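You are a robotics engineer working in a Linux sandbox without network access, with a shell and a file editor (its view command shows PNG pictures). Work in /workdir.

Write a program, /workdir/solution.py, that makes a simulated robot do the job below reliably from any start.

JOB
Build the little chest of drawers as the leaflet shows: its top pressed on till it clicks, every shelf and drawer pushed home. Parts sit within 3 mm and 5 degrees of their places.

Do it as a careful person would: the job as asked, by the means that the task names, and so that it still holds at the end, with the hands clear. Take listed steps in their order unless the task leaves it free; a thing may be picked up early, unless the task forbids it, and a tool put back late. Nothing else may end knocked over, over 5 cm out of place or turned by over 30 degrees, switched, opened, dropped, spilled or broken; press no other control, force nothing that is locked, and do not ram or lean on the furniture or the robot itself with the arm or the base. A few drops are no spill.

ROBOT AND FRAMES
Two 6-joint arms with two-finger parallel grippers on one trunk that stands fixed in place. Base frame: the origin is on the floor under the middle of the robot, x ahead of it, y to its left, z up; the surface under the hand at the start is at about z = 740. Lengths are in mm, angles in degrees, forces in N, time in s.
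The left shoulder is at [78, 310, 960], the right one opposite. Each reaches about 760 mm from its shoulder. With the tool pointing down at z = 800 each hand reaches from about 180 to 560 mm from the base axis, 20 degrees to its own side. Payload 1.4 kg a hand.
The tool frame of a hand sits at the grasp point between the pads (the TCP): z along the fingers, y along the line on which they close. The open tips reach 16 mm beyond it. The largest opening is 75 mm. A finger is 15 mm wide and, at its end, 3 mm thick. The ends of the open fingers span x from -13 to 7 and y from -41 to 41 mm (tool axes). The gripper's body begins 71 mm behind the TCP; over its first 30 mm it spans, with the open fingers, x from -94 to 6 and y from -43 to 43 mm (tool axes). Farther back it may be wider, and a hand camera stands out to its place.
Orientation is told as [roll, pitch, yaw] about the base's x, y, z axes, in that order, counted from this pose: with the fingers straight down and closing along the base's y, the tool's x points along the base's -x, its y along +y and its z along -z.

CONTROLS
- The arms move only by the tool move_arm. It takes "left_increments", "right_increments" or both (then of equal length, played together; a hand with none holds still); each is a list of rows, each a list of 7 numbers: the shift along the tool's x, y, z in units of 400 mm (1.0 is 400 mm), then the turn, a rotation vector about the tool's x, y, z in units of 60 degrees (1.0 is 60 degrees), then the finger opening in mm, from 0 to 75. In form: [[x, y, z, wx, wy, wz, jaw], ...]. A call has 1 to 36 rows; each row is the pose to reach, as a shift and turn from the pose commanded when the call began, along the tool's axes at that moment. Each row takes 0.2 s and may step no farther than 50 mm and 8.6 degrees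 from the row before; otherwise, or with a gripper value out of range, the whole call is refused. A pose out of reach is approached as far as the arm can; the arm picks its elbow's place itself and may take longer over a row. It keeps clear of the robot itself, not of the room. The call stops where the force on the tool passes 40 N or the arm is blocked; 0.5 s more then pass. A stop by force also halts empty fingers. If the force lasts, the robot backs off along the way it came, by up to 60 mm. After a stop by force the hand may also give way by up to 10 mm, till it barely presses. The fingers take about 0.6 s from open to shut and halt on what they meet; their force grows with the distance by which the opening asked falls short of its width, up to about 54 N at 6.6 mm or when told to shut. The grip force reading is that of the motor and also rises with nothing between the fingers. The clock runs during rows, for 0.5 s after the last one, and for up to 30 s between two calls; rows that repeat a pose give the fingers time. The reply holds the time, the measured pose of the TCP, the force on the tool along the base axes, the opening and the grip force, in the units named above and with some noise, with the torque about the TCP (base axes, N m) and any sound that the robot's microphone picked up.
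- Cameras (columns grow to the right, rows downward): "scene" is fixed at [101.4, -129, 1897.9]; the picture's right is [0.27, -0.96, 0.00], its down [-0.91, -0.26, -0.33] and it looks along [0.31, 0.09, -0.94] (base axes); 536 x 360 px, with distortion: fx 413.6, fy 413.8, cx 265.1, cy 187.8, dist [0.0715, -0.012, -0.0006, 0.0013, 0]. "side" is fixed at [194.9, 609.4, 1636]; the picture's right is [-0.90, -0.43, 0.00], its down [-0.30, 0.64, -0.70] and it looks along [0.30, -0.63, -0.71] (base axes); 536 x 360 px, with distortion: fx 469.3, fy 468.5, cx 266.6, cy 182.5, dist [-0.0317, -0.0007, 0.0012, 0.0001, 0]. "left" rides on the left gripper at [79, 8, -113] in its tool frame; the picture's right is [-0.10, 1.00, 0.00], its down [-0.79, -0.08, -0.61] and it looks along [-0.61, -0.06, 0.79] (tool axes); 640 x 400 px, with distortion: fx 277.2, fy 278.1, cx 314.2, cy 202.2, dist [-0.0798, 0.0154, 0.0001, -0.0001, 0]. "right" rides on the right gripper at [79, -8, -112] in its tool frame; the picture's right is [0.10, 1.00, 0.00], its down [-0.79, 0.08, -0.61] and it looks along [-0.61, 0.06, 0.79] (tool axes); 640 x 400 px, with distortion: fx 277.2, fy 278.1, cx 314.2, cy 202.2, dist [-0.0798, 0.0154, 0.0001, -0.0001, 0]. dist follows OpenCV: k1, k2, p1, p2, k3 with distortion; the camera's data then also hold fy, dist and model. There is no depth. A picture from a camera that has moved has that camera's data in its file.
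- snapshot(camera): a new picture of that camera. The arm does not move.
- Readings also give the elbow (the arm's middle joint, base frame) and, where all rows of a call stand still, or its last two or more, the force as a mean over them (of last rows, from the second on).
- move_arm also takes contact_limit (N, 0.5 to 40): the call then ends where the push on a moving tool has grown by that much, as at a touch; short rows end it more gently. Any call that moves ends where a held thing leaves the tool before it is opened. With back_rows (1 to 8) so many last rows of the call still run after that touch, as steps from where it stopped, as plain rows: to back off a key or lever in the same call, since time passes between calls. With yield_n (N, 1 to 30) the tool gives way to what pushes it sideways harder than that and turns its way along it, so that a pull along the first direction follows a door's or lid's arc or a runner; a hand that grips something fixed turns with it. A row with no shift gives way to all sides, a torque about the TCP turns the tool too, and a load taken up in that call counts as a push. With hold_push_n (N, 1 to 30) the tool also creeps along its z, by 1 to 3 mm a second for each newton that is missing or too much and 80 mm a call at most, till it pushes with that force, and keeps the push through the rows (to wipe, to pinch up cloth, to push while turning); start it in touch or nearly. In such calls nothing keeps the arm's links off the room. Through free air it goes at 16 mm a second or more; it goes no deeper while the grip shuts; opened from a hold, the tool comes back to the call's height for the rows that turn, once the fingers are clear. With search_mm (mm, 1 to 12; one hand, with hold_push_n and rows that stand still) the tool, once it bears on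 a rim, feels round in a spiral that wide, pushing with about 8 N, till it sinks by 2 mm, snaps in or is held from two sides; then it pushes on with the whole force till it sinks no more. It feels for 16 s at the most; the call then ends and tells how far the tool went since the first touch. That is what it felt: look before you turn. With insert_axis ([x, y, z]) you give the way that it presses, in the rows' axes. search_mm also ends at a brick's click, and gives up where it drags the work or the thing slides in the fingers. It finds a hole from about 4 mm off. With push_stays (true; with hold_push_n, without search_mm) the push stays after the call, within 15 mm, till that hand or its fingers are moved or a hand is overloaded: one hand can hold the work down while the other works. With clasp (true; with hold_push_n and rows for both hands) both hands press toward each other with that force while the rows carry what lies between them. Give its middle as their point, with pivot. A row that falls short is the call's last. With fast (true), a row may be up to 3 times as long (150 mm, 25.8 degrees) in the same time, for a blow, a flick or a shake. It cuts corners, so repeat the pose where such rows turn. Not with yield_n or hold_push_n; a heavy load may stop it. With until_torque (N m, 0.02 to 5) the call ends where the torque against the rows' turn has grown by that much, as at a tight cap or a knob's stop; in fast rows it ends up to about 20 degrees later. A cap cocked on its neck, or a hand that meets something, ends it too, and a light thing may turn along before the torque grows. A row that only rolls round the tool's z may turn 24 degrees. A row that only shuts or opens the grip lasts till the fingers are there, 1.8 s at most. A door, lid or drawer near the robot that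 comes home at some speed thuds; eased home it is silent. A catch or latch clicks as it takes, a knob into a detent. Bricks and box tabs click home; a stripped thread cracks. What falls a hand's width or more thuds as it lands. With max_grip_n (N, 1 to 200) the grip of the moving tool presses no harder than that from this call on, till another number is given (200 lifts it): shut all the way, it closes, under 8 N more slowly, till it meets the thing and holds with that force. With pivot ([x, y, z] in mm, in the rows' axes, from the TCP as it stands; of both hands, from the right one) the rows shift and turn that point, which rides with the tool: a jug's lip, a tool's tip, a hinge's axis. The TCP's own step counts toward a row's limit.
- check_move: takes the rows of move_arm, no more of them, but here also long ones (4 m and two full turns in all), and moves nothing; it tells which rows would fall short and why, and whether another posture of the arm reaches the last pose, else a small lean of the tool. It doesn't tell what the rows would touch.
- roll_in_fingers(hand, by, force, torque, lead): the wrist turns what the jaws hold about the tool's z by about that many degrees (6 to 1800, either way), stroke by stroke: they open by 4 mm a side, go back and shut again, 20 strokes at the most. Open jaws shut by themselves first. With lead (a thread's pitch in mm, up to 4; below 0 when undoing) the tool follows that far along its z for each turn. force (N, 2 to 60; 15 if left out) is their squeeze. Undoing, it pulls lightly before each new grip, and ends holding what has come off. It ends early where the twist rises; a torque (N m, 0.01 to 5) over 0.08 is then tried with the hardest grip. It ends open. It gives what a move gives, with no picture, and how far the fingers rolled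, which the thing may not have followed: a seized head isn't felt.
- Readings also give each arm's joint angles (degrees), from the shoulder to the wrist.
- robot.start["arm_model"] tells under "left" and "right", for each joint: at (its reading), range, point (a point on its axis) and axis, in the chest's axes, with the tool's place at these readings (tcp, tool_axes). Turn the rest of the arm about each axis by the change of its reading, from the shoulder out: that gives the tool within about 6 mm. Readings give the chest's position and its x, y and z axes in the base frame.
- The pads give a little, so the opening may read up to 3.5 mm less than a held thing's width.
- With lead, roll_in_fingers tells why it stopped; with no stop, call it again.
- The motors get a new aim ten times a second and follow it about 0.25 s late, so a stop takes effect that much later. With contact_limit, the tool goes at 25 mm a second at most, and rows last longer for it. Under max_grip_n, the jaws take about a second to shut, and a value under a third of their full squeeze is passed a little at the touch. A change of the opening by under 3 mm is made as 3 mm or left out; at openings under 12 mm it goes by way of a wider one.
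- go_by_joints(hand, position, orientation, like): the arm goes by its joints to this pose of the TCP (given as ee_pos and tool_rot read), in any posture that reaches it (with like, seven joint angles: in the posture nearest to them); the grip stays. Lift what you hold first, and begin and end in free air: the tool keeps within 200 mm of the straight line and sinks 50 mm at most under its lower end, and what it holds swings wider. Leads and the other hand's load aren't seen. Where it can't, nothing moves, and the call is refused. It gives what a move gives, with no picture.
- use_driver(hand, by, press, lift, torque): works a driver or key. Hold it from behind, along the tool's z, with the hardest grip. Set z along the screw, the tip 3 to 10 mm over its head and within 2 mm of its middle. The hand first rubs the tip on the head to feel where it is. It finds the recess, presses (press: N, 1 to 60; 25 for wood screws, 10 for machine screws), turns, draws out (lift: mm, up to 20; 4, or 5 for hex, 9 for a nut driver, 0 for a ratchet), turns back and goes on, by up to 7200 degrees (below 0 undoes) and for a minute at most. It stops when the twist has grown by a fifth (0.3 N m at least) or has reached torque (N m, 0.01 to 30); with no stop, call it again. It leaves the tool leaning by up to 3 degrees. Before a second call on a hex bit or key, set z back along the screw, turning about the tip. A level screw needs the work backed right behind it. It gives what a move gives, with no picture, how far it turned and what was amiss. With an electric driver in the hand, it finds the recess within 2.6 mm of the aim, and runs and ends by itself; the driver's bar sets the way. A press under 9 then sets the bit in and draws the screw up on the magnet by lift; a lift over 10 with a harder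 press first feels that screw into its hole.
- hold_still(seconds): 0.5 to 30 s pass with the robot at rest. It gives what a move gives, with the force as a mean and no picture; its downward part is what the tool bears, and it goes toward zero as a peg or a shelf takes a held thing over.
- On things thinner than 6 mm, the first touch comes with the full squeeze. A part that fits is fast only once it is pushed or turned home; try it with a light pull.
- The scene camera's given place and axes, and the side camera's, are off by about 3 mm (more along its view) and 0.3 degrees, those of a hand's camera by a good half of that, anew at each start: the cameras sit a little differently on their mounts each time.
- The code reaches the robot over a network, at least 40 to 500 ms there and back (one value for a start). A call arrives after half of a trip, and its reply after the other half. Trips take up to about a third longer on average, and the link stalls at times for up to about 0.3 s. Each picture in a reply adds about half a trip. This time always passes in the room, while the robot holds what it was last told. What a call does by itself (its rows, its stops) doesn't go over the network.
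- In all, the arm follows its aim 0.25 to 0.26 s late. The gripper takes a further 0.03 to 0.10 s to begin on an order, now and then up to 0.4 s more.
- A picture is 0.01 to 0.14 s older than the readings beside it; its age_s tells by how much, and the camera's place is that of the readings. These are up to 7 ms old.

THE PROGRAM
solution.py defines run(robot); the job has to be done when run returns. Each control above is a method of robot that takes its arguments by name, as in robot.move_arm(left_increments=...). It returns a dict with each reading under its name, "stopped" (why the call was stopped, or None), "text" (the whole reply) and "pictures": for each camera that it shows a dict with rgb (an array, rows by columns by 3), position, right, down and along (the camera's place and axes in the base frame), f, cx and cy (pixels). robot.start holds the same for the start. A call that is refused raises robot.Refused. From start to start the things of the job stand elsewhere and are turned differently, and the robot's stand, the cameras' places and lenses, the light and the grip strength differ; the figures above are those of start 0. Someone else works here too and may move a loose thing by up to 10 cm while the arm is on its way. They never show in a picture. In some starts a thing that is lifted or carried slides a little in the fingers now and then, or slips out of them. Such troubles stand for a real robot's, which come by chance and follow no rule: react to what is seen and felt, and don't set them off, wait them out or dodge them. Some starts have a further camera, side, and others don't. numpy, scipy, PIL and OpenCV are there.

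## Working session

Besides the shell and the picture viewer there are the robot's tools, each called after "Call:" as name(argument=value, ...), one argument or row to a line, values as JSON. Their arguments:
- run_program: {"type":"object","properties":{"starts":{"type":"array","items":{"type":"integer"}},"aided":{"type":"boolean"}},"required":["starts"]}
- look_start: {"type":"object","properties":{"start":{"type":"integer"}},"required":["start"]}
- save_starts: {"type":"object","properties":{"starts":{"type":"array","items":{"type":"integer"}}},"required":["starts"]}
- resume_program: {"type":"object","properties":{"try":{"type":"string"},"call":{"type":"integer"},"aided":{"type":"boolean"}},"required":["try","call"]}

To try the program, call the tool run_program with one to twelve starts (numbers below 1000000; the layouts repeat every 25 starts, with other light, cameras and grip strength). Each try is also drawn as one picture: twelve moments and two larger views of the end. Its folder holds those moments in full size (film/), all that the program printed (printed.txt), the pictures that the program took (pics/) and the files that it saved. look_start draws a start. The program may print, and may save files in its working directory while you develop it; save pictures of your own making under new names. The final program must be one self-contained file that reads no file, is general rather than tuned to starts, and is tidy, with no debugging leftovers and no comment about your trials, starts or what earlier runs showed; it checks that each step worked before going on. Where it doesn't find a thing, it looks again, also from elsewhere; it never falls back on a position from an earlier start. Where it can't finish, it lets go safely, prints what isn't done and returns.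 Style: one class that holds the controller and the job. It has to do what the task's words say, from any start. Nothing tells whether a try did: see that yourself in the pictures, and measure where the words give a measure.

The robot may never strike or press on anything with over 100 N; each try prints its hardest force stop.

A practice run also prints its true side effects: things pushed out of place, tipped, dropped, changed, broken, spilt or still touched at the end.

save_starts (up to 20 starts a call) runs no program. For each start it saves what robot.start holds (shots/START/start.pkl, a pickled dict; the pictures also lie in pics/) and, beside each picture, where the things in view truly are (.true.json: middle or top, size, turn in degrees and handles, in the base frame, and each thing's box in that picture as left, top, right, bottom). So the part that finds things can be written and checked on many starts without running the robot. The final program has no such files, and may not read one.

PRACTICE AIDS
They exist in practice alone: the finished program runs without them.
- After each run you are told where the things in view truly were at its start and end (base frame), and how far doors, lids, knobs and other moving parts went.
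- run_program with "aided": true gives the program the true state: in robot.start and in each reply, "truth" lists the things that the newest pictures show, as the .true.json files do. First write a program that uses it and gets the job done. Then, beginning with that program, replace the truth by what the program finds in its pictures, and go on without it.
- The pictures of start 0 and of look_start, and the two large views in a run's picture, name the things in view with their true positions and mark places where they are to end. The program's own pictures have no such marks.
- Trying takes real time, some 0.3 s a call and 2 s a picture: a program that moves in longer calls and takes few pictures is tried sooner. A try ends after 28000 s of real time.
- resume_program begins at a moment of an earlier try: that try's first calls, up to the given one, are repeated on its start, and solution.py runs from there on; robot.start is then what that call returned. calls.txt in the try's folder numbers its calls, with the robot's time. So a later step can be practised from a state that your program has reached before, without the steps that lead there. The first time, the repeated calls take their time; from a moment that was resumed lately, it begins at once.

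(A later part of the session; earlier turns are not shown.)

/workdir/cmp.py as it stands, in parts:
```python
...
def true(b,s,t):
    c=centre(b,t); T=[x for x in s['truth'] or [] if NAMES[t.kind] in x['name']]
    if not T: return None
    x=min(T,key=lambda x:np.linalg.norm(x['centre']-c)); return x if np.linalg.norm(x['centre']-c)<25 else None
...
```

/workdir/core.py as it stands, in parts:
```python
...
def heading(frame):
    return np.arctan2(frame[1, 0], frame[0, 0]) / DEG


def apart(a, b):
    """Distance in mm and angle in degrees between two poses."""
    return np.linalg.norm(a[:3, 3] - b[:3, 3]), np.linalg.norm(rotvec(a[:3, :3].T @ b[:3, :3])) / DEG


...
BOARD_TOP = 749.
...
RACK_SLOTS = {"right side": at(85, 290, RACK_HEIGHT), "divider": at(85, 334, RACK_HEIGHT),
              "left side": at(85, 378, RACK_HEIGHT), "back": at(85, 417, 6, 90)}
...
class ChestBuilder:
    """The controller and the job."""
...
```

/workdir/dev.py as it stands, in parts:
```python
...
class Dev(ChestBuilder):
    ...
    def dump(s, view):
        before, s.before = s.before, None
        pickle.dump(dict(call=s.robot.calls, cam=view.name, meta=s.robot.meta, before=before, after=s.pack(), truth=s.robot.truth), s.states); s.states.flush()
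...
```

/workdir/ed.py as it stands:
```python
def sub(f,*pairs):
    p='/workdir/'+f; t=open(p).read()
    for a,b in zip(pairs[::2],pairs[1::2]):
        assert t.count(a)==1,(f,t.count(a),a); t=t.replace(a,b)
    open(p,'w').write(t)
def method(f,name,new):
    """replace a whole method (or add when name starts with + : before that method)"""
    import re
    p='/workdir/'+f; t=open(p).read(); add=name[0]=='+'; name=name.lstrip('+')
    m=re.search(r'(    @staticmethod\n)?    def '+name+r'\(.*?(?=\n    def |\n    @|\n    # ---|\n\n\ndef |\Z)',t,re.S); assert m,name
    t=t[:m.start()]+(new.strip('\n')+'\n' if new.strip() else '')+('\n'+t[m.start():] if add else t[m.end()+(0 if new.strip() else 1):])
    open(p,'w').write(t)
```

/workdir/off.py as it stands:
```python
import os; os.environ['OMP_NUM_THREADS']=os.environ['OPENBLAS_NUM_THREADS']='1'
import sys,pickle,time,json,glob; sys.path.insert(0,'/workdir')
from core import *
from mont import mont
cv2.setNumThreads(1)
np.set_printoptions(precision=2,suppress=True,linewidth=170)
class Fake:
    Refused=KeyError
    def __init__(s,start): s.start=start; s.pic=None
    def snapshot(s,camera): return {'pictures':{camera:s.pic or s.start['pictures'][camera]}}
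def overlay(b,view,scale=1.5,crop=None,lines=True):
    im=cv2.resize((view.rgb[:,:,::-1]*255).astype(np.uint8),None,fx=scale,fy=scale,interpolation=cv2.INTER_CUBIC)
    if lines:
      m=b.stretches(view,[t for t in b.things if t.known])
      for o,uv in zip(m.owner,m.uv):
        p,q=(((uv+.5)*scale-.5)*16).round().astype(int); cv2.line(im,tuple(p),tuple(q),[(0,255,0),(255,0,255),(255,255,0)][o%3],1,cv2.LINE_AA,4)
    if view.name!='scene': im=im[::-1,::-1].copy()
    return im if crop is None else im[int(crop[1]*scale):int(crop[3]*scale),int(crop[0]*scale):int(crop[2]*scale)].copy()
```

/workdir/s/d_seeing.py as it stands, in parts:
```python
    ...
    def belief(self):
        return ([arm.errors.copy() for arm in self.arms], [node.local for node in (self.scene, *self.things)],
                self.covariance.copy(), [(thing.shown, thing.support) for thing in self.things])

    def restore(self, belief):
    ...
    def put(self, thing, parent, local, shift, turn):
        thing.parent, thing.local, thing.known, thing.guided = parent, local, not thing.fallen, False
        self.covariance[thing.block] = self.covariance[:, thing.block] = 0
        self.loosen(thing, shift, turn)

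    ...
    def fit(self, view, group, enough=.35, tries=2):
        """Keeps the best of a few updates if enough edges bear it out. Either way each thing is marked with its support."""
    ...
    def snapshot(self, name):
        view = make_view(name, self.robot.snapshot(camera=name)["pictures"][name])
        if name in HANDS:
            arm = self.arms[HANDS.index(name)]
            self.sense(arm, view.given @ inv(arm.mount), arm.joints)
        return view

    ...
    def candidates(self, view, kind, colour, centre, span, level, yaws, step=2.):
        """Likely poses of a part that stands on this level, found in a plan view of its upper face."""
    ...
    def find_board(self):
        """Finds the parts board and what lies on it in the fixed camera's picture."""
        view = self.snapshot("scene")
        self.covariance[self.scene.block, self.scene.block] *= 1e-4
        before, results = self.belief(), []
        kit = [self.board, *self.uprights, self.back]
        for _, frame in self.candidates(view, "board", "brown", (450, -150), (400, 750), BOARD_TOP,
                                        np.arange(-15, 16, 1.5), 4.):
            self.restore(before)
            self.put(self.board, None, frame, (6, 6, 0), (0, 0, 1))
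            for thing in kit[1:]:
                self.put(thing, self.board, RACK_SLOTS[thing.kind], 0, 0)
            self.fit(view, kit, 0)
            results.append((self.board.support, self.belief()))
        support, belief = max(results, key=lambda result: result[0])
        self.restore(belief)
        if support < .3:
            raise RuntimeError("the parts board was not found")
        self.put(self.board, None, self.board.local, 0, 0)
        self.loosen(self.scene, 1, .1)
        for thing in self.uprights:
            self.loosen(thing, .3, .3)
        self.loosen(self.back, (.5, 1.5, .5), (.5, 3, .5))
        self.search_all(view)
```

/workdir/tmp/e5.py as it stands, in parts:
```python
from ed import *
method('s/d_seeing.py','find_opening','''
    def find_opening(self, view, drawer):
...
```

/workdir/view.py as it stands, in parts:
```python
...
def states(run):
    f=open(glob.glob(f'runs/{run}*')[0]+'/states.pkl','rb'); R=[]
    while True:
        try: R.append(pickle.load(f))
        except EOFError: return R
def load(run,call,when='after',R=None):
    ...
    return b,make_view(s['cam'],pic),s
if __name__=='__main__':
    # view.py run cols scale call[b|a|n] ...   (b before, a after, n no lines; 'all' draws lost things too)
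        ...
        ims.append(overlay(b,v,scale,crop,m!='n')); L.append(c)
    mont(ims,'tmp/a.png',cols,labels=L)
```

```bash
cd /workdir && sed -n 120,170p dev.py; cat x.py; cat > tmp/fb.py <<'EOF'
# find_board on the first scene picture of runs
from view import *
import sys
def scene_pic(d):
    fs=sorted(glob.glob(d+'/pics/*_scene.json'),key=lambda x:int(os.path.basename(x).split('_')[0]))
    f=[x for x in fs if '/000_' not in x][0]
    return dict(json.load(open(f)),rgb=np.array(Image.open(f[:-4]+'png').convert('RGB')))
if __name__=='__main__':
    run=sys.argv[1]; R=states(run); s=R[0]
    b,v,s=load(run,s['call'],'before',R)
    view=v
    b.covariance[b.scene.block,b.scene.block]*=1e-4
    before=b.belief(); kit=[b.board,*b.uprights,b.back]
    for sc,frame in b.candidates(view,"board","brown",(450,-150),(400,750),BOARD_TOP,np.arange(-15,16,1.5),4.):
        b.restore(before); b.put(b.board,None,frame,(6,6,0),(0,0,1))
        for t in kit[1:]: b.put(t,b.board,RACK_SLOTS[t.kind],0,0)
        b.fit(view,kit,0)
        print('%.2f'%sc,frame[:2,3],heading(frame),'->',b.board.local[:2,3],'%.1f'%heading(b.board.local),[(t.shown,round(t.support,2)) for t in kit])
    b,v,s=load(run,s['call'],'after',R)
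    cv2.imwrite('tmp/a.png',np.vstack([overlay(b,v,2.2),overlay(b,v,2.2,lines=False)]))
EOF
PYTHONPATH=$PYTHONPATH:. python tmp/fb.py 030_start2072
```

```text
            order = s.shelves if getattr(s, 'sorted', 0) else sorted(s.shelves, key=lambda t: (t.parent is not s.plinth, round(t.local[2, 3] / 45) * (t.parent is s.plinth), t.local[1, 3]))
            keep, s.shelves = s.shelves, Fixed(order); out = [x for x in super().steps()][s.stepno:]; s.shelves = order; return out
        import itertools
        return itertools.islice(super().steps(), s.stepno, None)
    def push_home(s, thing, seat):
        n = s.robot.calls; c = s.plinth.local
        try: super().push_home(thing, seat)
        finally: s.say('PUSHED', nm(s, thing), s.robot.calls - n, (inv(s.plinth.local @ seat) @ s.place(thing))[:3, 3], 'chest moved %.1f %.1f' % apart(c, s.plinth.local))
    def touched_depth(s, arm, thing, seat):
        r = super().touched_depth(arm, thing, seat); s.say('  touch %.1f' % r, (inv(s.plinth.local @ seat) @ s.tool(arm) @ inv(pusher(thing.kind, seat)))[:3, 3], 'seen %.1f' % (inv(seat) @ thing.local)[0, 3]); return r
    def look_both(s, arm, thing):
        r = super().look_both(arm, thing); s.say('  support', nm(s, thing), float(r)); return r
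    def route(s, arm, goal, points):
        t = time.process_time(); r = super().route(arm, goal, points); s.say('route', arm.hand[0], len(r), goal[:3, 3], '%.1fs' % (time.process_time() - t)); return r
    def try_entry(s, arm, seat, plan, scatter):
        t = arm.load; n = s.robot.calls; ok = super().try_entry(arm, seat, plan, scatter)
        rot = rotvec((inv(s.place(s.plinth) @ seat) @ s.place(t))[:3, :3]) / DEG
        s.say('TRIAL', {'drawer': 'D' + str(t.colour)[0], 'top': 'T', 'back': 'B', 'shelf': 'S'}.get(t.kind, 'U'), 0, int(ok), s.robot.calls - n, np.zeros(3), ChestBuilder.offset(s, t, seat @ plan.goal, plan.tips[0]), rot)
        return ok
    def feed_on(s, arm, seat, plan):
        ok = super().feed_on(arm, seat, plan); s.say('FEDON', nm(s, arm.load), bool(ok), ChestBuilder.offset(s, arm.load, seat, plan.tips[0])); return ok
    def checkpoint(s, name):
        s.before = None; open('ck_%s_%d.pkl' % (name, s.robot.calls), 'wb').write(s.pack()); s.say('CHECKPOINT', name, 'real %.0f wait %.0f cpu %.0f' % (time.time() - s.t0, s.robot.wait, time.process_time()))
    def report(s):
        for arm in s.arms: e = arm.errors; s.say(arm.hand, 'base', e[:3], e[3:5] / DEG, 'off', e[OFFSET] / DEG, 'lash', e[LASH] / DEG * 10, 'mount', e[MOUNT][:3], 'bias', arm.bias / DEG)
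        for t in s.things: s.say(nm(s, t), t.known, s.place(t)[:3, 3], heading(s.place(t)), 'knob', float(t.knob))


def run(robot):
    b = Dev(robot)
    try: script(b)
    except Exception:
        b.say(traceback.format_exc()); print(traceback.format_exc().splitlines()[-1])
    b.checkpoint('end'); b.report()


def ticket():
    import os
    for n in range(100):
        try: os.mkdir('/workdir/tmp/tickets/%d' % n); return n
        except FileExistsError: pass
        except Exception: return int(time.time() * 1000) % 6
def script(b):
    b.build()
0.38 [ 462. -200.] 0.0 -> [ 461.93 -201.89] -0.0 [(np.int64(220), np.float64(0.45)), (np.int64(30), np.float64(0.5)), (np.int64(49), np.float64(0.35)), (np.int64(53), np.float64(0.42)), (np.int64(13), np.float64(0.15))]
0.30 [ 462. -224.] 0.0 -> [ 462.51 -226.65] -0.0 [(np.int64(218), np.float64(0.44)), (np.int64(30), np.float64(0.25)), (np.int64(49), np.float64(0.21)), (np.int64(52), np.float64(0.29)), (np.int64(13), np.float64(0.28))]
0.28 [ 462. -264.] 0.0 -> [ 462.21 -225.7 ] -0.0 [(np.int64(218), np.float64(0.46)), (np.int64(30), np.float64(0.27)), (np.int64(49), np.float64(0.16)), (np.int64(52), np.float64(0.27)), (np.int64(13), np.float64(0.17))]
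0.24 [ 438. -200.] 3.0 -> [ 459.6  -191.36] 0.6 [(np.int64(220), np.float64(0.24)), (np.int64(30), np.float64(0.25)), (np.int64(50), np.float64(0.28)), (np.int64(53), np.float64(0.2)), (np.int64(13), np.float64(0.02))]
0.24 [ 462. -176.] 0.0 -> [ 462.7  -163.54] -0.0 [(np.int64(225), np.float64(0.42)), (np.int64(30), np.float64(0.11)), (np.int64(49), np.float64(0.22)), (np.int64(53), np.float64(0.17)), (np.int64(13), np.float64(0.0))]
```

View /workdir/tmp/a.png

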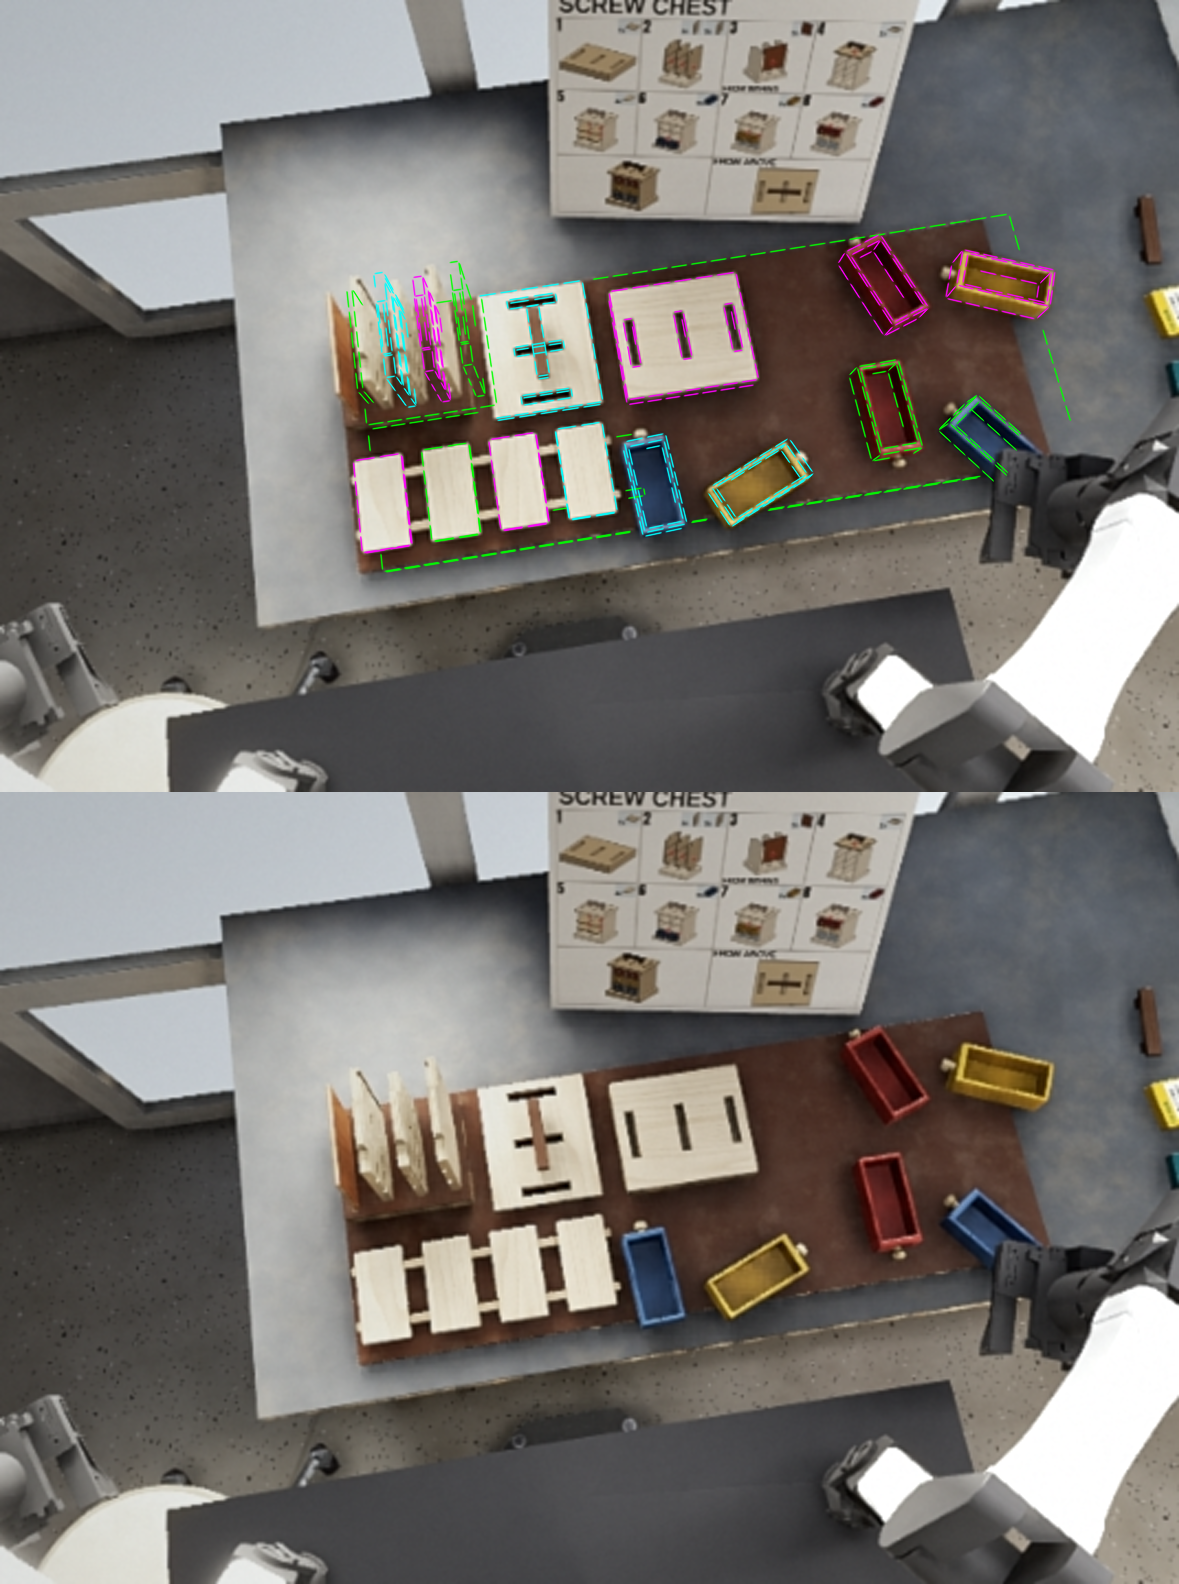

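```bash
cd /workdir && cat > tmp/fb2.py <<'EOF'
from view import *
import sys,re
def truth(layout):
    f=glob.glob(f'shots/{layout}/pics/*scene*.true.json')[0]; T=json.load(open(f))
    return T
T=truth(0)
if len(sys.argv)==1: print(str(T)[:1500])
EOF
PYTHONPATH=$PYTHONPATH:. python tmp/fb2.py; ls shots/0 shots/0/pics; ls -d runs/0[12]* runs/03* | wc -l
```

```text
{'time_s': 0.0, 'things': [{'name': 'chest side', 'centre': [556.0, 228.0, 833.0], 'size': [12.0, 128.0, 163.0], 'yaw': -90.0, 'tilt': 0, 'foot_top_z': [751.0, 914.0], 'box': [172, 100, 198, 160]}, {'name': 'chest divider', 'centre': [550.0, 184.0, 833.0], 'size': [12.0, 116.0, 163.0], 'yaw': -90.0, 'tilt': 0, 'foot_top_z': [751.0, 914.0], 'box': [188, 108, 211, 164]}, {'name': 'chest side', 'centre': [556.0, 140.0, 833.0], 'size': [12.0, 128.0, 163.0], 'yaw': -90.0, 'tilt': 0, 'foot_top_z': [751.0, 914.0], 'box': [204, 108, 227, 169]}, {'name': 'chest back panel', 'centre': [550.0, 267.0, 820.0], 'size': [127.0, 6.0, 130.0], 'yaw': 0.0, 'tilt': 2, 'foot_top_z': [755.0, 885.0], 'box': [161, 102, 183, 159]}, {'name': 'chest shelf', 'centre': [375.0, 250.0, 761.0], 'size': [60.0, 116.0, 6.0], 'yaw': -90.0, 'tilt': 0, 'foot_top_z': [758.0, 764.0], 'box': [146, 175, 180, 217]}, {'name': 'chest shelf', 'centre': [375.0, 164.0, 761.0], 'size': [60.0, 116.0, 6.0], 'yaw': -90.0, 'tilt': 0, 'foot_top_z': [758.0, 764.0], 'box': [175, 183, 208, 225]}, {'name': 'chest shelf', 'centre': [375.0, 78.0, 761.0], 'size': [60.0, 116.0, 6.0], 'yaw': -90.0, 'tilt': 0, 'foot_top_z': [758.0, 764.0], 'box': [204, 190, 236, 234]}, {'name': 'chest shelf', 'centre': [375.0, -8.0, 761.0], 'size': [60.0, 116.0, 6.0], 'yaw': -90.0, 'tilt': 0, 'foot_top_z': [758.0, 764.0], 'box': [233, 198, 265, 242]}, {'name': 'blue screw drawer', 'centre':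 [439.0, -551.0, 768.0], 'size': [52.0, 130.0, 38.0], 'yaw': 160.0
shots/0:
pics
start.pkl

shots/0/pics:
000_left.json
000_left.png
000_left.true.json
000_right.json
000_right.png
000_right.true.json
000_scene.json
000_scene.png
000_scene.true.json
000_side.json
000_side.png
000_side.true.json
89
```

```bash
cd /workdir && cat > tmp/fb2.py <<'EOF'
from view import *
import sys,re
def truth(layout):
    T=json.load(open(f'shots/{layout}/pics/000_scene.true.json'))['things']
    d=[t for t in T if t['name']=='chest divider'][0]['centre']; return np.array([d[0]-85,d[1]-334])
def trial(b,view,tb,label):
    b.covariance[b.scene.block,b.scene.block]*=1e-4
    before=b.belief(); kit=[b.board,*b.uprights,b.back]; out=[]
    for sc,frame in b.candidates(view,"board","brown",(450,-150),(400,750),BOARD_TOP,np.arange(-15,16,1.5),4.):
        b.restore(before); b.put(b.board,None,frame,(6,6,0),(0,0,1))
        for t in kit[1:]: b.put(t,b.board,RACK_SLOTS[t.kind],0,0)
        b.fit(view,kit,0)
        out.append((sc,b.board.support,np.mean([t.support for t in b.uprights]),*(b.board.local[:2,3]-tb),*(frame[:2,3]-tb),heading(b.board.local)))
    return label,np.array(out)
res=[]
for d in sorted(glob.glob('runs/02[1-9]_*')+glob.glob('runs/03*')):
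    try:
        f=open(d+'/states.pkl','rb'); s=pickle.load(f)
    except Exception: continue
    if s['cam']!='scene' or s['call']>12: continue
    k=int(d.split('start')[1])
    try: b,v,s=load(d[5:],s['call'],'before',[s])
    except Exception as e: print(d,e); continue
    res.append(trial(b,v,truth(k%25),d[5:]))
for k in range(25):
    st=pickle.load(open(f'shots/{k}/start.pkl','rb')); b=ChestBuilder(Fake(st)); res.append(trial(b,b.snapshot('scene'),truth(k),f'shot{k}'))
pickle.dump(res,open('tmp/fb2.pkl','wb'))
for l,o in res:
    bad=np.hypot(o[:,3]-o[0,3],o[:,4]-o[0,4])>10
    sc=o[:,:3].sum(1); i=sc.argmax()
    print(l,'best',i,o[i,:3],'err',o[i,3:5].round(0),'tmpl',o[i,5:7].round(0),'margin %.2f'%(sc[i]-max(sc[np.hypot(o[:,3]-o[i,3],o[:,4]-o[i,4])>8],default=0)),'old err',o[o[:,1].argmax(),3:5].round(0))
EOF
PYTHONPATH=$PYTHONPATH:. python tmp/fb2.py
```

```text
Traceback (most recent call last):
  File "/workdir/tmp/fb2.py", line 24, in <module>
    res.append(trial(b,v,truth(k%25),d[5:]))
               ~~~~~^^^^^^^^^^^^^^^^^^^^^^^
  File "/workdir/tmp/fb2.py", line 10, in trial
    b.restore(before); b.put(b.board,None,frame,(6,6,0),(0,0,1))
                       ~~~~~^^^^^^^^^^^^^^^^^^^^^^^^^^^^^^^^^^^^
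  File "/workdir/core.py", line 977, in put
    thing.parent, thing.local, thing.known, thing.guided = parent, local, not thing.fallen, False
                                                                              ^^^^^^^^^^^^
AttributeError: 'types.SimpleNamespace' object has no attribute 'fallen'
```

```bash
cd /workdir && sed -i "s#glob.glob('runs/02\[1-9\]_\*')#glob.glob('runs/02[4-9]_*')#" tmp/fb2.py && PYTHONPATH=$PYTHONPATH:. python tmp/fb2.py 2>&1 | tail -70 | cut -c1-130
```

```text
024_start1017 best 0 [0.36 0.58 0.59] err [-3.  1.] tmpl [-3.  0.] margin 0.38 old err [-3.  1.]
024_start1019 best 0 [0.36 0.53 0.57] err [ 2. -1.] tmpl [ 3. -4.] margin 0.57 old err [ 2. -1.]
024_start1020 best 0 [0.31 0.56 0.55] err [5. 3.] tmpl [5. 0.] margin 0.39 old err [5. 3.]
024_start1021 best 0 [0.39 0.5  0.58] err [1. 2.] tmpl [3. 8.] margin 0.53 old err [1. 2.]
024_start1022 best 0 [0.3  0.5  0.49] err [2. 1.] tmpl [ 1. -4.] margin 0.39 old err [2. 1.]
024_start1023 best 0 [0.36 0.5  0.61] err [-3.  1.] tmpl [-3. -4.] margin 0.61 old err [-3.  2.]
025_start1024 best 0 [0.4  0.51 0.51] err [2. 1.] tmpl [1. 2.] margin 0.40 old err [1. 1.]
025_start1026 best 0 [0.3  0.51 0.61] err [ 5. -3.] tmpl [-3. -4.] margin 0.49 old err [ 5. -3.]
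025_start1027 best 0 [0.39 0.58 0.47] err [9. 7.] tmpl [9. 4.] margin 0.40 old err [9. 7.]
025_start1028 best 0 [0.36 0.55 0.55] err [-1. -2.] tmpl [-3. -4.] margin 0.55 old err [-1. -2.]
025_start1032 best 0 [0.36 0.46 0.59] err [-9.  2.] tmpl [-9.  2.] margin 0.42 old err [-9.  2.]
025_start1035 best 0 [0.38 0.54 0.62] err [-0.  0.] tmpl [-1.  2.] margin 0.42 old err [-0.  0.]
026_start2003 best 0 [0.36 0.55 0.54] err [6. 1.] tmpl [5. 0.] margin 0.49 old err [6. 1.]
026_start2004 best 0 [0.4  0.55 0.65] err [-0.  1.] tmpl [1. 0.] margin 0.55 old err [-0.  1.]
026_start2005 best 0 [0.41 0.55 0.55] err [-0.  5.] tmpl [1. 0.] margin 0.41 old err [-0.  5.]
026_start2006 best 0 [0.38 0.58 0.56] err [8. 9.] tmpl [9. 8.] margin 0.46 old err [7. 9.]
026_start2007 best 0 [0.35 0.52 0.56] err [-1.  6.] tmpl [-1.  2.] margin 0.41 old err [-1.  6.]
026_start2010 best 0 [0.36 0.58 0.56] err [-4.  3.] tmpl [-5.  2.] margin 0.42 old err [-4.  3.]
027_start2008 best 0 [0.34 0.55 0.59] err [2. 5.] tmpl [1. 4.] margin 0.62 old err [2. 5.]
027_start2009 best 0 [0.25 0.6  0.47] err [-9.  9.] tmpl [-9.  8.] margin 0.48 old err [-9. 10.]
027_start2011 best 0 [0.35 0.51 0.57] err [2. 1.] tmpl [1. 0.] margin 0.59 old err [2. 1.]
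027_start2012 best 0 [0.28 0.48 0.62] err [-4. -4.] tmpl [-3. -4.] margin 0.62 old err [-4. -4.]
027_start2013 best 0 [0.36 0.54 0.63] err [-8. -8.] tmpl [-7. -8.] margin 0.47 old err [-8. -8.]
027_start2014 best 0 [0.36 0.52 0.54] err [6. 1.] tmpl [5. 0.] margin 0.66 old err [6. 1.]
027_start2018 best 0 [0.32 0.47 0.52] err [8. 0.] tmpl [ 7. -2.] margin 0.42 old err [8. 0.]
027_start2019 best 0 [0.28 0.57 0.48] err [-8. -1.] tmpl [-9. -4.] margin 0.35 old err [-8. -1.]
029_start2050 best 0 [0.39 0.49 0.53] err [-0.  7.] tmpl [ 1. 10.] margin 0.23 old err [-0.  7.]
029_start2051 best 0 [0.29 0.51 0.55] err [ 4. -2.] tmpl [ 5. -4.] margin 0.36 old err [ 4. -2.]
029_start2052 best 0 [0.4  0.57 0.56] err [ 0. -4.] tmpl [ 1. -8.] margin 0.31 old err [ 0. -4.]
029_start2061 best 0 [0.35 0.59 0.5 ] err [-2.  0.] tmpl [-3. -4.] margin 0.38 old err [-2.  0.]
029_start2065 best 0 [0.22 0.51 0.55] err [ 0. -1.] tmpl [ 1. -4.] margin 0.39 old err [ 0. -1.]
029_start2066 best 0 [0.42 0.56 0.62] err [-1.  3.] tmpl [-3.  2.] margin 0.52 old err [-1.  3.]
029_start2068 best 0 [0.38 0.44 0.48] err [-2. -6.] tmpl [ -1. -10.] margin 0.38 old err [-2. -6.]
029_start2071 best 0 [0.29 0.51 0.48] err [-1.  3.] tmpl [-1.  0.] margin 0.30 old err [-1.  3.]
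030_start2067 best 0 [0.33 0.5  0.59] err [ 3. -3.] tmpl [ 1. -4.] margin 0.63 old err [ 3. -3.]
030_start2070 best 0 [0.3  0.55 0.52] err [5. 3.] tmpl [5. 4.] margin 0.41 old err [5. 3.]
030_start2072 best 0 [0.38 0.45 0.42] err [-3. -2.] tmpl [-3.  0.] margin 0.25 old err [ -3. -26.]
030_start2073 best 0 [0.36 0.56 0.53] err [-1. -4.] tmpl [ 1. -4.] margin 0.55 old err [-1. -4.]
030_start2074 best 0 [0.4  0.62 0.53] err [ 5. -3.] tmpl [ 5. -6.] margin 0.49 old err [ 5. -3.]
030_start2076 best 0 [0.33 0.55 0.59] err [ 4. -3.] tmpl [ 5. -4.] margin 0.46 old err [ 4. -3.]
030_start2078 best 0 [0.35 0.47 0.43] err [1. 3.] tmpl [1. 0.] margin 0.40 old err [1. 3.]
030_start2091 best 0 [0.35 0.53 0.67] err [-4. -8.] tmpl [ -3. -10.] margin 0.66 old err [-4. -8.]
030_start2093 best 0 [0.45 0.56 0.54] err [-6.  8.] tmpl [-5. 10.] margin 0.41 old err [-6.  8.]
030_start2096 best 0 [0.34 0.5  0.45] err [-2. -5.] tmpl [-1. -8.] margin 0.33 old err [-2. -5.]
shot0 best 0 [0.33 0.52 0.6 ] err [3. 5.] tmpl [1. 6.] margin 0.47 old err [3. 5.]
shot1 best 0 [0.24 0.56 0.55] err [  0. -12.] tmpl [  1. -16.] margin 0.52 old err [  0. -12.]
shot2 best 0 [0.26 0.54 0.62] err [2. 3.] tmpl [1. 4.] margin 0.59 old err [2. 3.]
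shot3 best 0 [0.35 0.53 0.62] err [8. 0.] tmpl [ 9. -4.] margin 0.41 old err [8. 0.]
shot4 best 0 [0.26 0.59 0.57] err [-2. 10.] tmpl [-3. 12.] margin 0.53 old err [-2. 10.]
shot5 best 0 [0.29 0.61 0.55] err [-4. -1.] tmpl [-3. -4.] margin 0.42 old err [-4. -1.]
shot6 best 0 [0.17 0.55 0.43] err [8. 5.] tmpl [9. 4.] margin 0.38 old err [8. 5.]
shot7 best 0 [0.21 0.51 0.47] err [4. 5.] tmpl [3. 2.] margin 0.40 old err [4. 5.]
shot8 best 0 [0.25 0.54 0.67] err [ 2. 11.] tmpl [1. 8.] margin 0.49 old err [ 2. 11.]
shot9 best 0 [0.17 0.57 0.52] err [-1.  3.] tmpl [-1.  0.] margin 0.46 old err [-1.  3.]
shot10 best 0 [0.35 0.63 0.7 ] err [-6.  0.] tmpl [-5. -2.] margin 0.53 old err [-6.  0.]
shot11 best 0 [0.38 0.52 0.43] err [-4. -2.] tmpl [-3. -4.] margin 0.47 old err [-4. -2.]
shot12 best 0 [0.33 0.55 0.59] err [-10.   4.] tmpl [-11.   4.] margin 0.42 old err [-10.   5.]
shot13 best 0 [0.17 0.46 0.48] err [-4.  4.] tmpl [-3.  4.] margin 0.47 old err [-4.  4.]
shot14 best 0 [0.13 0.53 0.62] err [0. 1.] tmpl [1. 0.] margin 0.57 old err [0. 1.]
shot15 best 0 [0.16 0.52 0.57] err [0. 6.] tmpl [1. 4.] margin 0.31 old err [0. 6.]
shot16 best 0 [0.16 0.54 0.61] err [-3.  8.] tmpl [-3.  6.] margin 0.43 old err [-3.  8.]
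shot17 best 0 [0.36 0.47 0.56] err [-4. -3.] tmpl [-3. -4.] margin 0.49 old err [-4. -2.]
shot18 best 0 [0.36 0.49 0.61] err [-9.  7.] tmpl [-9.  6.] margin 0.53 old err [-9.  7.]
shot19 best 0 [0.22 0.58 0.54] err [-4.  1.] tmpl [-5.  0.] margin 0.49 old err [-4.  1.]
shot20 best 0 [0.26 0.58 0.65] err [6. 1.] tmpl [5. 0.] margin 0.46 old err [5. 0.]
shot21 best 0 [0.23 0.61 0.54] err [ 4. 12.] tmpl [ 3. 12.] margin 0.44 old err [ 4. 12.]
shot22 best 0 [0.31 0.54 0.59] err [0. 3.] tmpl [1. 8.] margin 0.45 old err [-0.  3.]
shot23 best 0 [0.31 0.54 0.61] err [-2. -1.] tmpl [-3. -4.] margin 0.48 old err [-2. -1.]
shot24 best 0 [0.32 0.54 0.64] err [3. 8.] tmpl [1. 6.] margin 0.56 old err [3. 8.]
```

```bash
cd /workdir && cat > tmp/e1.py <<'EOF'
from ed import *
sub('s/d_seeing.py','''        for _, frame in self.candidates(view, "board", "brown", (450, -150), (400, 750), BOARD_TOP,
                                        np.arange(-15, 16, 1.5), 4.):''','''        for score, frame in self.candidates(view, "board", "brown", (450, -150), (400, 750), BOARD_TOP,
                                            np.arange(-15, 16, 1.5), 4.):''',
'''            results.append((self.board.support, self.belief()))
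        support, belief = max(results, key=lambda result: result[0])
        self.restore(belief)
        if support < .3:
''','''            results.append((score + self.board.support + np.mean([thing.support for thing in self.uprights]), self.belief()))
        self.restore(max(results, key=lambda result: result[0])[1])
        if self.board.support < .3:
''')
EOF
PYTHONPATH=$PYTHONPATH:. python tmp/e1.py; grep -n "TROUBLE\|STEP\|search shel\|HUNT" runs/030_start2070/log.txt | cut -c1-150 | head -50; grep -o "^\[[0-9]*\] look . .*shelf[0-9]:[0-9/]*" runs/030_start2070/log.txt | sed 's/cam moved.*board:[0-9/]*//; s/ \(plint\|top\|right\|divid\|left\|back\):[0-9/]*//g' | awk 'NR%2==0' | cut -c1-100 | head -70
```

```text
1:[0] STEP look the parts over
6:[5] search shelf0 True [376.3, 36.3, 758.0] -0.10
7:[5] search shelf1 True [376.0, -49.5, 758.0] -0.25
8:[5] search shelf2 True [376.2, 122.5, 758.0] 0.30
9:[5] search shelf3 True [376.3, 208.7, 758.0] -0.15
48:[35] STEP lay the top aside
63:[51] STEP set the plinth
75:[65] STEP stand the right side
113:[94] STEP stand the divider
158:[127] STEP stand the left side
206:[165] STEP slide the back down
260:[209] STEP press the top on
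272:[218] TROUBLE press the top on the top slipped
287:[232] HUNT top 5 [403.0, 95.0, 789.8] -87.25 up [0.1, 0.5, 10.0] 7s
323:[265] STEP slide a wood shelf in
324:[265] TROUBLE slide a wood shelf in no hand can get at the shelf
325:[265] TROUBLE slide a wood shelf in no hand can get at the shelf
326:[265] TROUBLE slide a wood shelf in no hand can get at the shelf
327:[265] TROUBLE slide a wood shelf in no hand can get at the shelf
328:[265] TROUBLE slide a wood shelf in no hand can get at the shelf
329:[265] TROUBLE slide a wood shelf in no hand can get at the shelf
330:[265] TROUBLE slide a wood shelf in no hand can get at the shelf
331:[265] TROUBLE slide a wood shelf in no hand can get at the shelf
[9] look l   shelf0:43/74 shelf1:34/78 shelf2:55/71 shelf3:18/91
[13] look l   shelf0:35/77 shelf1:61/70 shelf2:7/93
[19] look l   shelf0:6/85 shelf1:55/78
[24] look r   shelf0:10/58 shelf1:6/84 shelf2:10/64 shelf3:9/72
[32] look r   shelf0:54/66 shelf1:37/66 shelf2:48/68 shelf3:42/68
[45] look l   shelf1:26/88 shelf3:25/93
[77] look r   shelf0:17/41 shelf1:36/65 shelf2:1/8 shelf3:17/72
[83] look r   shelf0:17/41 shelf1:36/66 shelf2:1/10 shelf3:17/71
[89] look r   shelf0:17/43 shelf1:36/68 shelf2:1/7 shelf3:16/74
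[106] look r   shelf0:18/80 shelf1:27/80 shelf3:23/77
[113] look r   shelf0:18/79 shelf1:27/83 shelf3:23/76
[119] look r   shelf0:18/81 shelf1:27/84 shelf3:23/68
[127] look r   shelf0:18/80 shelf1:26/85 shelf3:23/80
[143] look r   shelf0:1/86 shelf2:2/42 shelf3:29/90
[150] look r   shelf0:1/61 shelf2:2/62 shelf3:29/90
[157] look r   shelf0:1/80 shelf2:2/44 shelf3:29/90
[165] look r   shelf0:1/91 shelf2:2/40 shelf3:29/90
[170] look l   shelf2:4/38 shelf3:4/92
[189] look r   shelf3:7/80
[196] look r   shelf3:7/80
[214] look r   shelf0:18/77 shelf1:41/85 shelf3:86/74
[227] look l   shelf0:47/40 shelf1:30/72 shelf2:54/17 shelf3:21/91
[232] look r   shelf0:26/32 shelf1:16/91 shelf2:53/14 shelf3:43/53
[236] look r   shelf0:12/60 shelf1:22/87 shelf3:47/80
[243] look r   shelf2:28/74 shelf3:36/70
[250] look r   shelf0:4/2 shelf2:37/79 shelf3:35/74
[264] look r   shelf0:13/23 shelf2:45/77 shelf3:39/70
```

```bash
cd /workdir && python view.py 030_start2070 3 0.8 227b 227 229 232 236 250; sed -n 272,322p runs/030_start2070/log.txt | cut -c1-220 | grep -v "route\|settle\|offset"
```

```text
[218] TROUBLE press the top on the top slipped
[225] look l  cam moved 1.4 0.29 board:95/24 plint:37/68 divid:61/54 left:105/51 shelf0:24/33 shelf1:16/94 shelf2:54/15 shelf3:44/52 lost:top 0.1s
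[225] search top False [424.8, 106.9, 909.4] -84.49
[227] look l  cam moved 0.6 0.06 board:167/42 plint:12/83 divid:1/79 left:46/59 back:4/94 shelf0:47/40 shelf1:30/72 shelf2:54/17 shelf3:21/91 b0:34/64 b1:25/73 y0:61/58 y1:6/54 r0:24/57 lost:top 0.3s
[227] search top False [424.8, 106.9, 909.4] -84.49
[230] look r  cam moved 0.7 0.05 board:101/28 shelf0:25/20 shelf2:41/13 shelf3:32/38 lost:top 0.2s
[230] search top False [424.8, 106.9, 909.4] -84.49
[232] look r  cam moved 1.1 0.10 board:90/20 plint:28/83 divid:64/41 left:100/49 shelf0:26/32 shelf1:16/91 shelf2:53/14 shelf3:43/53 lost:top 0.1s
[232] search top False [424.8, 106.9, 909.4] -84.49
[232] HUNT top 5 [403.0, 95.0, 789.8] -87.25 up [0.1, 0.5, 10.0] 7s
[234] look r  cam moved 0.5 0.09 board:36/43 plint:39/66 top:182/67 divid:23/42 left:108/45 shelf0:11/41 shelf1:18/78 shelf2:1/8 shelf3:63/72 lost: 0.5s
[234] grip r top w 16 1 [0.0, 0.0, 39.0] [0.0, 0.6, -0.8] at [404.0, 95.2, 768.3] -86.88 up [-0.0, 0.0, 1.0]
[236] look r  cam moved 1.4 0.13 board:50/42 plint:31/72 top:139/69 divid:102/44 left:98/50 back:10/88 shelf0:12/60 shelf1:22/87 shelf3:47/80 lost: 0.1s
[238] look r  cam moved 0.5 0.15 board:46/40 plint:30/72 top:133/67 divid:87/44 left:95/56 back:5/84 shelf0:16/68 shelf1:27/88 shelf3:53/76 lost: 0.1s
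[240] jaw r 0 15.60 57.90
[243] look r  cam moved 0.4 0.17 board:18/74 top:211/58 shelf2:28/74 shelf3:36/70 lost: 0.1s
[245] look l  cam moved 1.0 0.13 board:8/67 plint:10/67 top:129/62 right:72/58 divid:73/66 left:71/48 back:3/4 b0:53/79 b1:33/62 y1:6/59 r0:35/68 r1:5/67 lost: 0.1s
[247] look r  cam moved 0.3 0.09 board:22/78 top:211/57 shelf0:2/2 shelf2:36/80 shelf3:35/71 lost: 0.1s
[248] look l  cam moved 0.3 0.05 board:8/66 plint:10/66 top:142/68 right:55/52 divid:60/73 left:54/43 back:3/2 b0:53/79 b1:33/60 y1:24/59 r0:35/71 lost: 0.1s
[248]   support top 0.61
[250] look r  cam moved 0.6 0.09 board:25/75 top:211/57 shelf0:4/2 shelf2:37/79 shelf3:35/74 lost: 0.1s
[251] look l  cam moved 0.2 0.07 board:9/58 plint:10/68 top:142/69 right:55/52 divid:61/76 left:53/46 back:3/7 b0:52/80 b1:33/61 y1:25/60 r0:35/69 lost: 0.1s
[251]   support top 0.62
[253] look r  cam moved 1.1 0.14 board:30/72 top:186/65 right:49/57 divid:16/77 shelf0:8/2 shelf2:37/78 shelf3:35/74 lost: 0.1s
[254] look l  cam moved 0.4 0.07 board:9/58 plint:10/61 top:141/68 right:49/55 divid:49/70 left:44/59 back:3/3 b0:51/79 b1:33/61 y1:28/58 r0:35/70 lost: 0.1s
[254]   support top 0.66
[254] TRIAL T 0 1 9 [0.0, 0.0, 0.0] [0.3, -0.7, 1.8] [0.3, -0.1, 0.0]
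[259] TEXT ['heard: snap']
[262] jaw r 40 39.60 0.00
[264] look r  cam moved 0.4 0.11 board:50/61 top:146/74 right:36/25 divid:14/71 left:8/47 shelf0:13/23 shelf2:45/77 shelf3:39/70 lost: 0.1s
[265] look l  cam moved 1.2 0.17 board:9/60 plint:5/39 top:160/69 right:49/54 divid:29/49 left:43/60 back:3/8 b0:49/79 b1:33/61 y1:29/58 r0:35/70 lost: 0.1s
[265]   support top 0.71
[265] CHECKPOINT s8 real 515 wait 379 cpu 73Traceback (most recent call last):
  File "/workdir/view.py", line 23, in <module>
    m=c[-1] if c[-1] in 'abn' else 'a'; b,v,s=load(run,int(c.rstrip('abn')),'before' if m=='b' else 'after',R)
                                              ~~~~^^^^^^^^^^^^^^^^^^^^^^^^^^^^^^^^^^^^^^^^^^^^^^^^^^^^^^^^^^^^
  File "/workdir/view.py", line 9, in load
    d=glob.glob(f'runs/{run}*')[0]; R=R or states(run); k=[i for i,s in enumerate(R) if s['call']==call][-1]; s=R[k]
                                                          ~~~~~~~~~~~~~~~~~~~~~~~~~~~~~~~~~~~~~~~~~~~~~~^^^^
IndexError: list index out of range
```

View /workdir/tmp/a.png

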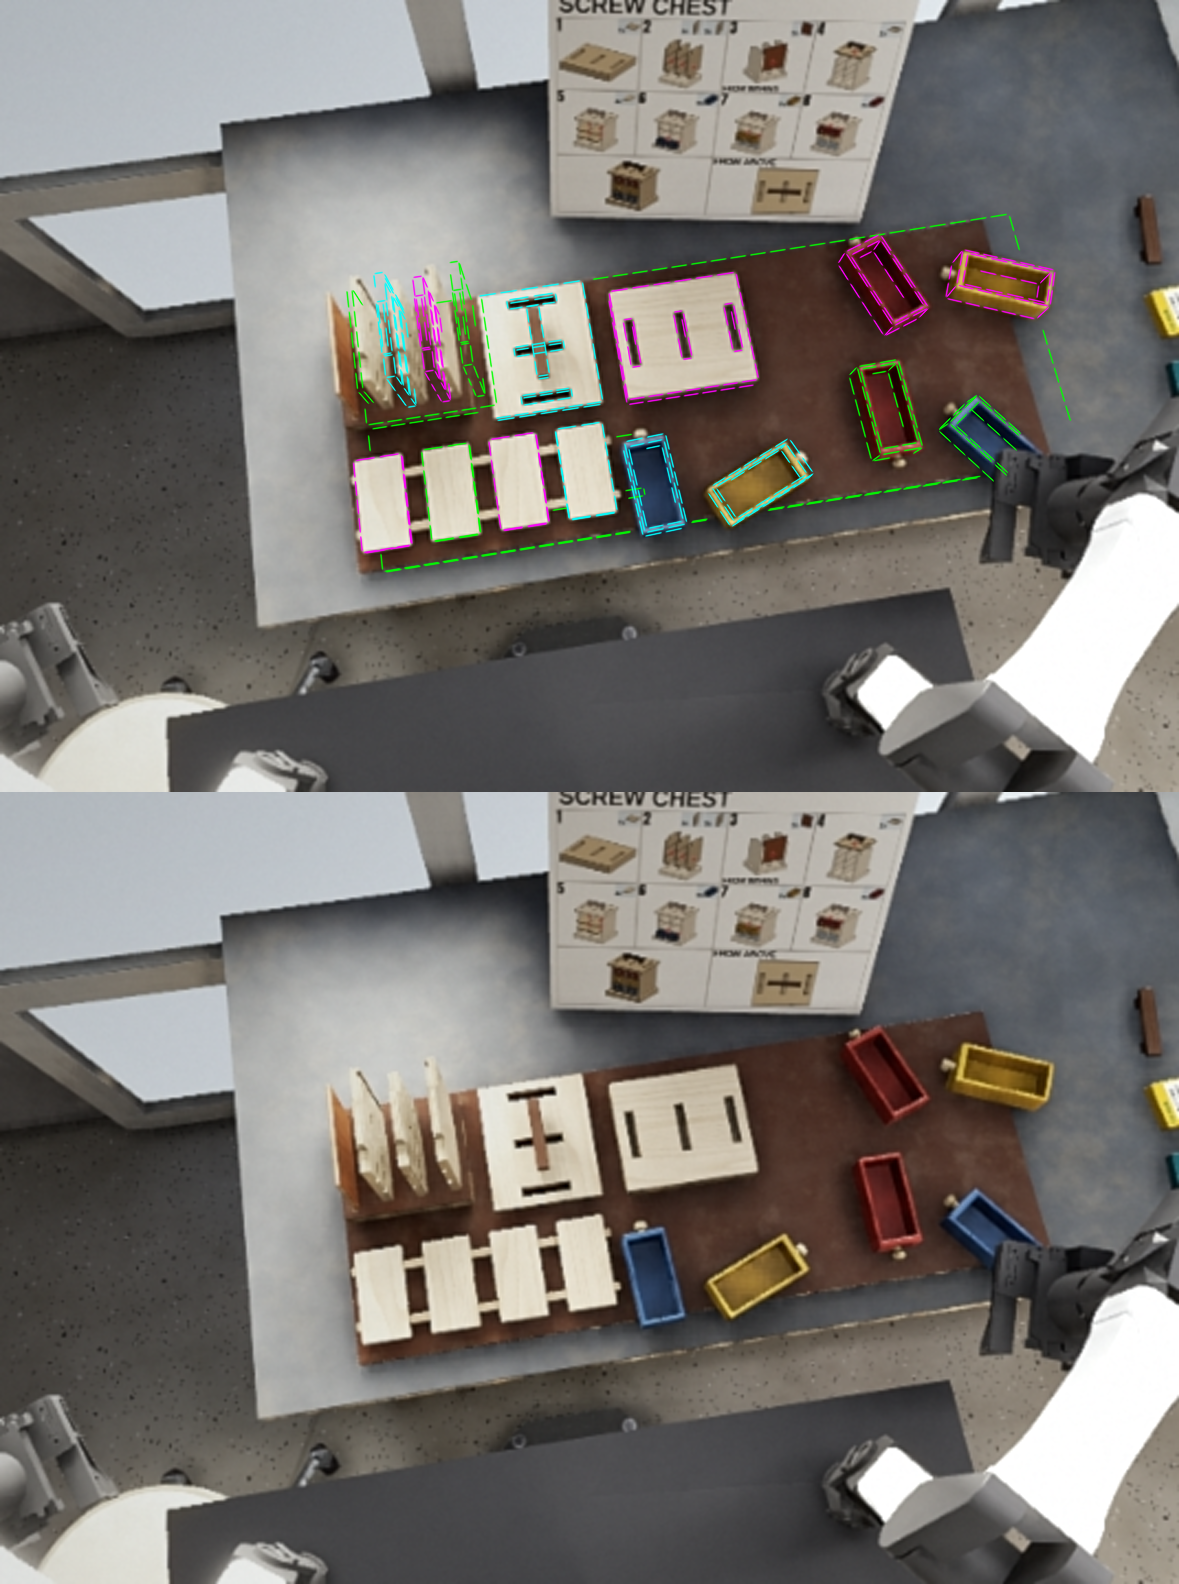

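```bash
cd /workdir && cat > tmp/q1.py <<'EOF'
from view import *
R=states('030_start2070')
for s in R:
    if s['call']<36 or s['call']>265: continue
    b=pickle.loads(s['after']); a=pickle.loads(s['before'])
    d=[apart(x.local,y.local)[0] for x,y in zip(a['shelves'],b['shelves'])]
    if max(d)>2: print(s['call'],s['cam'],np.round(d,1),[ (t.shown,round(float(t.support),2)) for t in b['shelves']], b['shelves'][0].local[:3,3])
EOF
PYTHONPATH=$PYTHONPATH:. python tmp/q1.py
```

```text
106 right [25.9  0.   0.   0.1] [(np.int64(18), 0.8), (np.int64(27), 0.8), (np.int64(0), 0.0), (np.int64(23), 0.77)] [376.85  12.14 758.09]
```

```bash
cd /workdir && python view.py 030_start2070 2 0.9 106b 106; grep "^\[106\]" runs/030_start2070/log.txt | cut -c1-250
```

```text
[106] look r  cam moved 0.6 0.07 board:33/50 plint:1/95 top:147/60 right:80/37 divid:100/57 left:71/26 back:13/60 shelf0:18/80 shelf1:27/80 shelf3:23/77 lost: 0.8s
```

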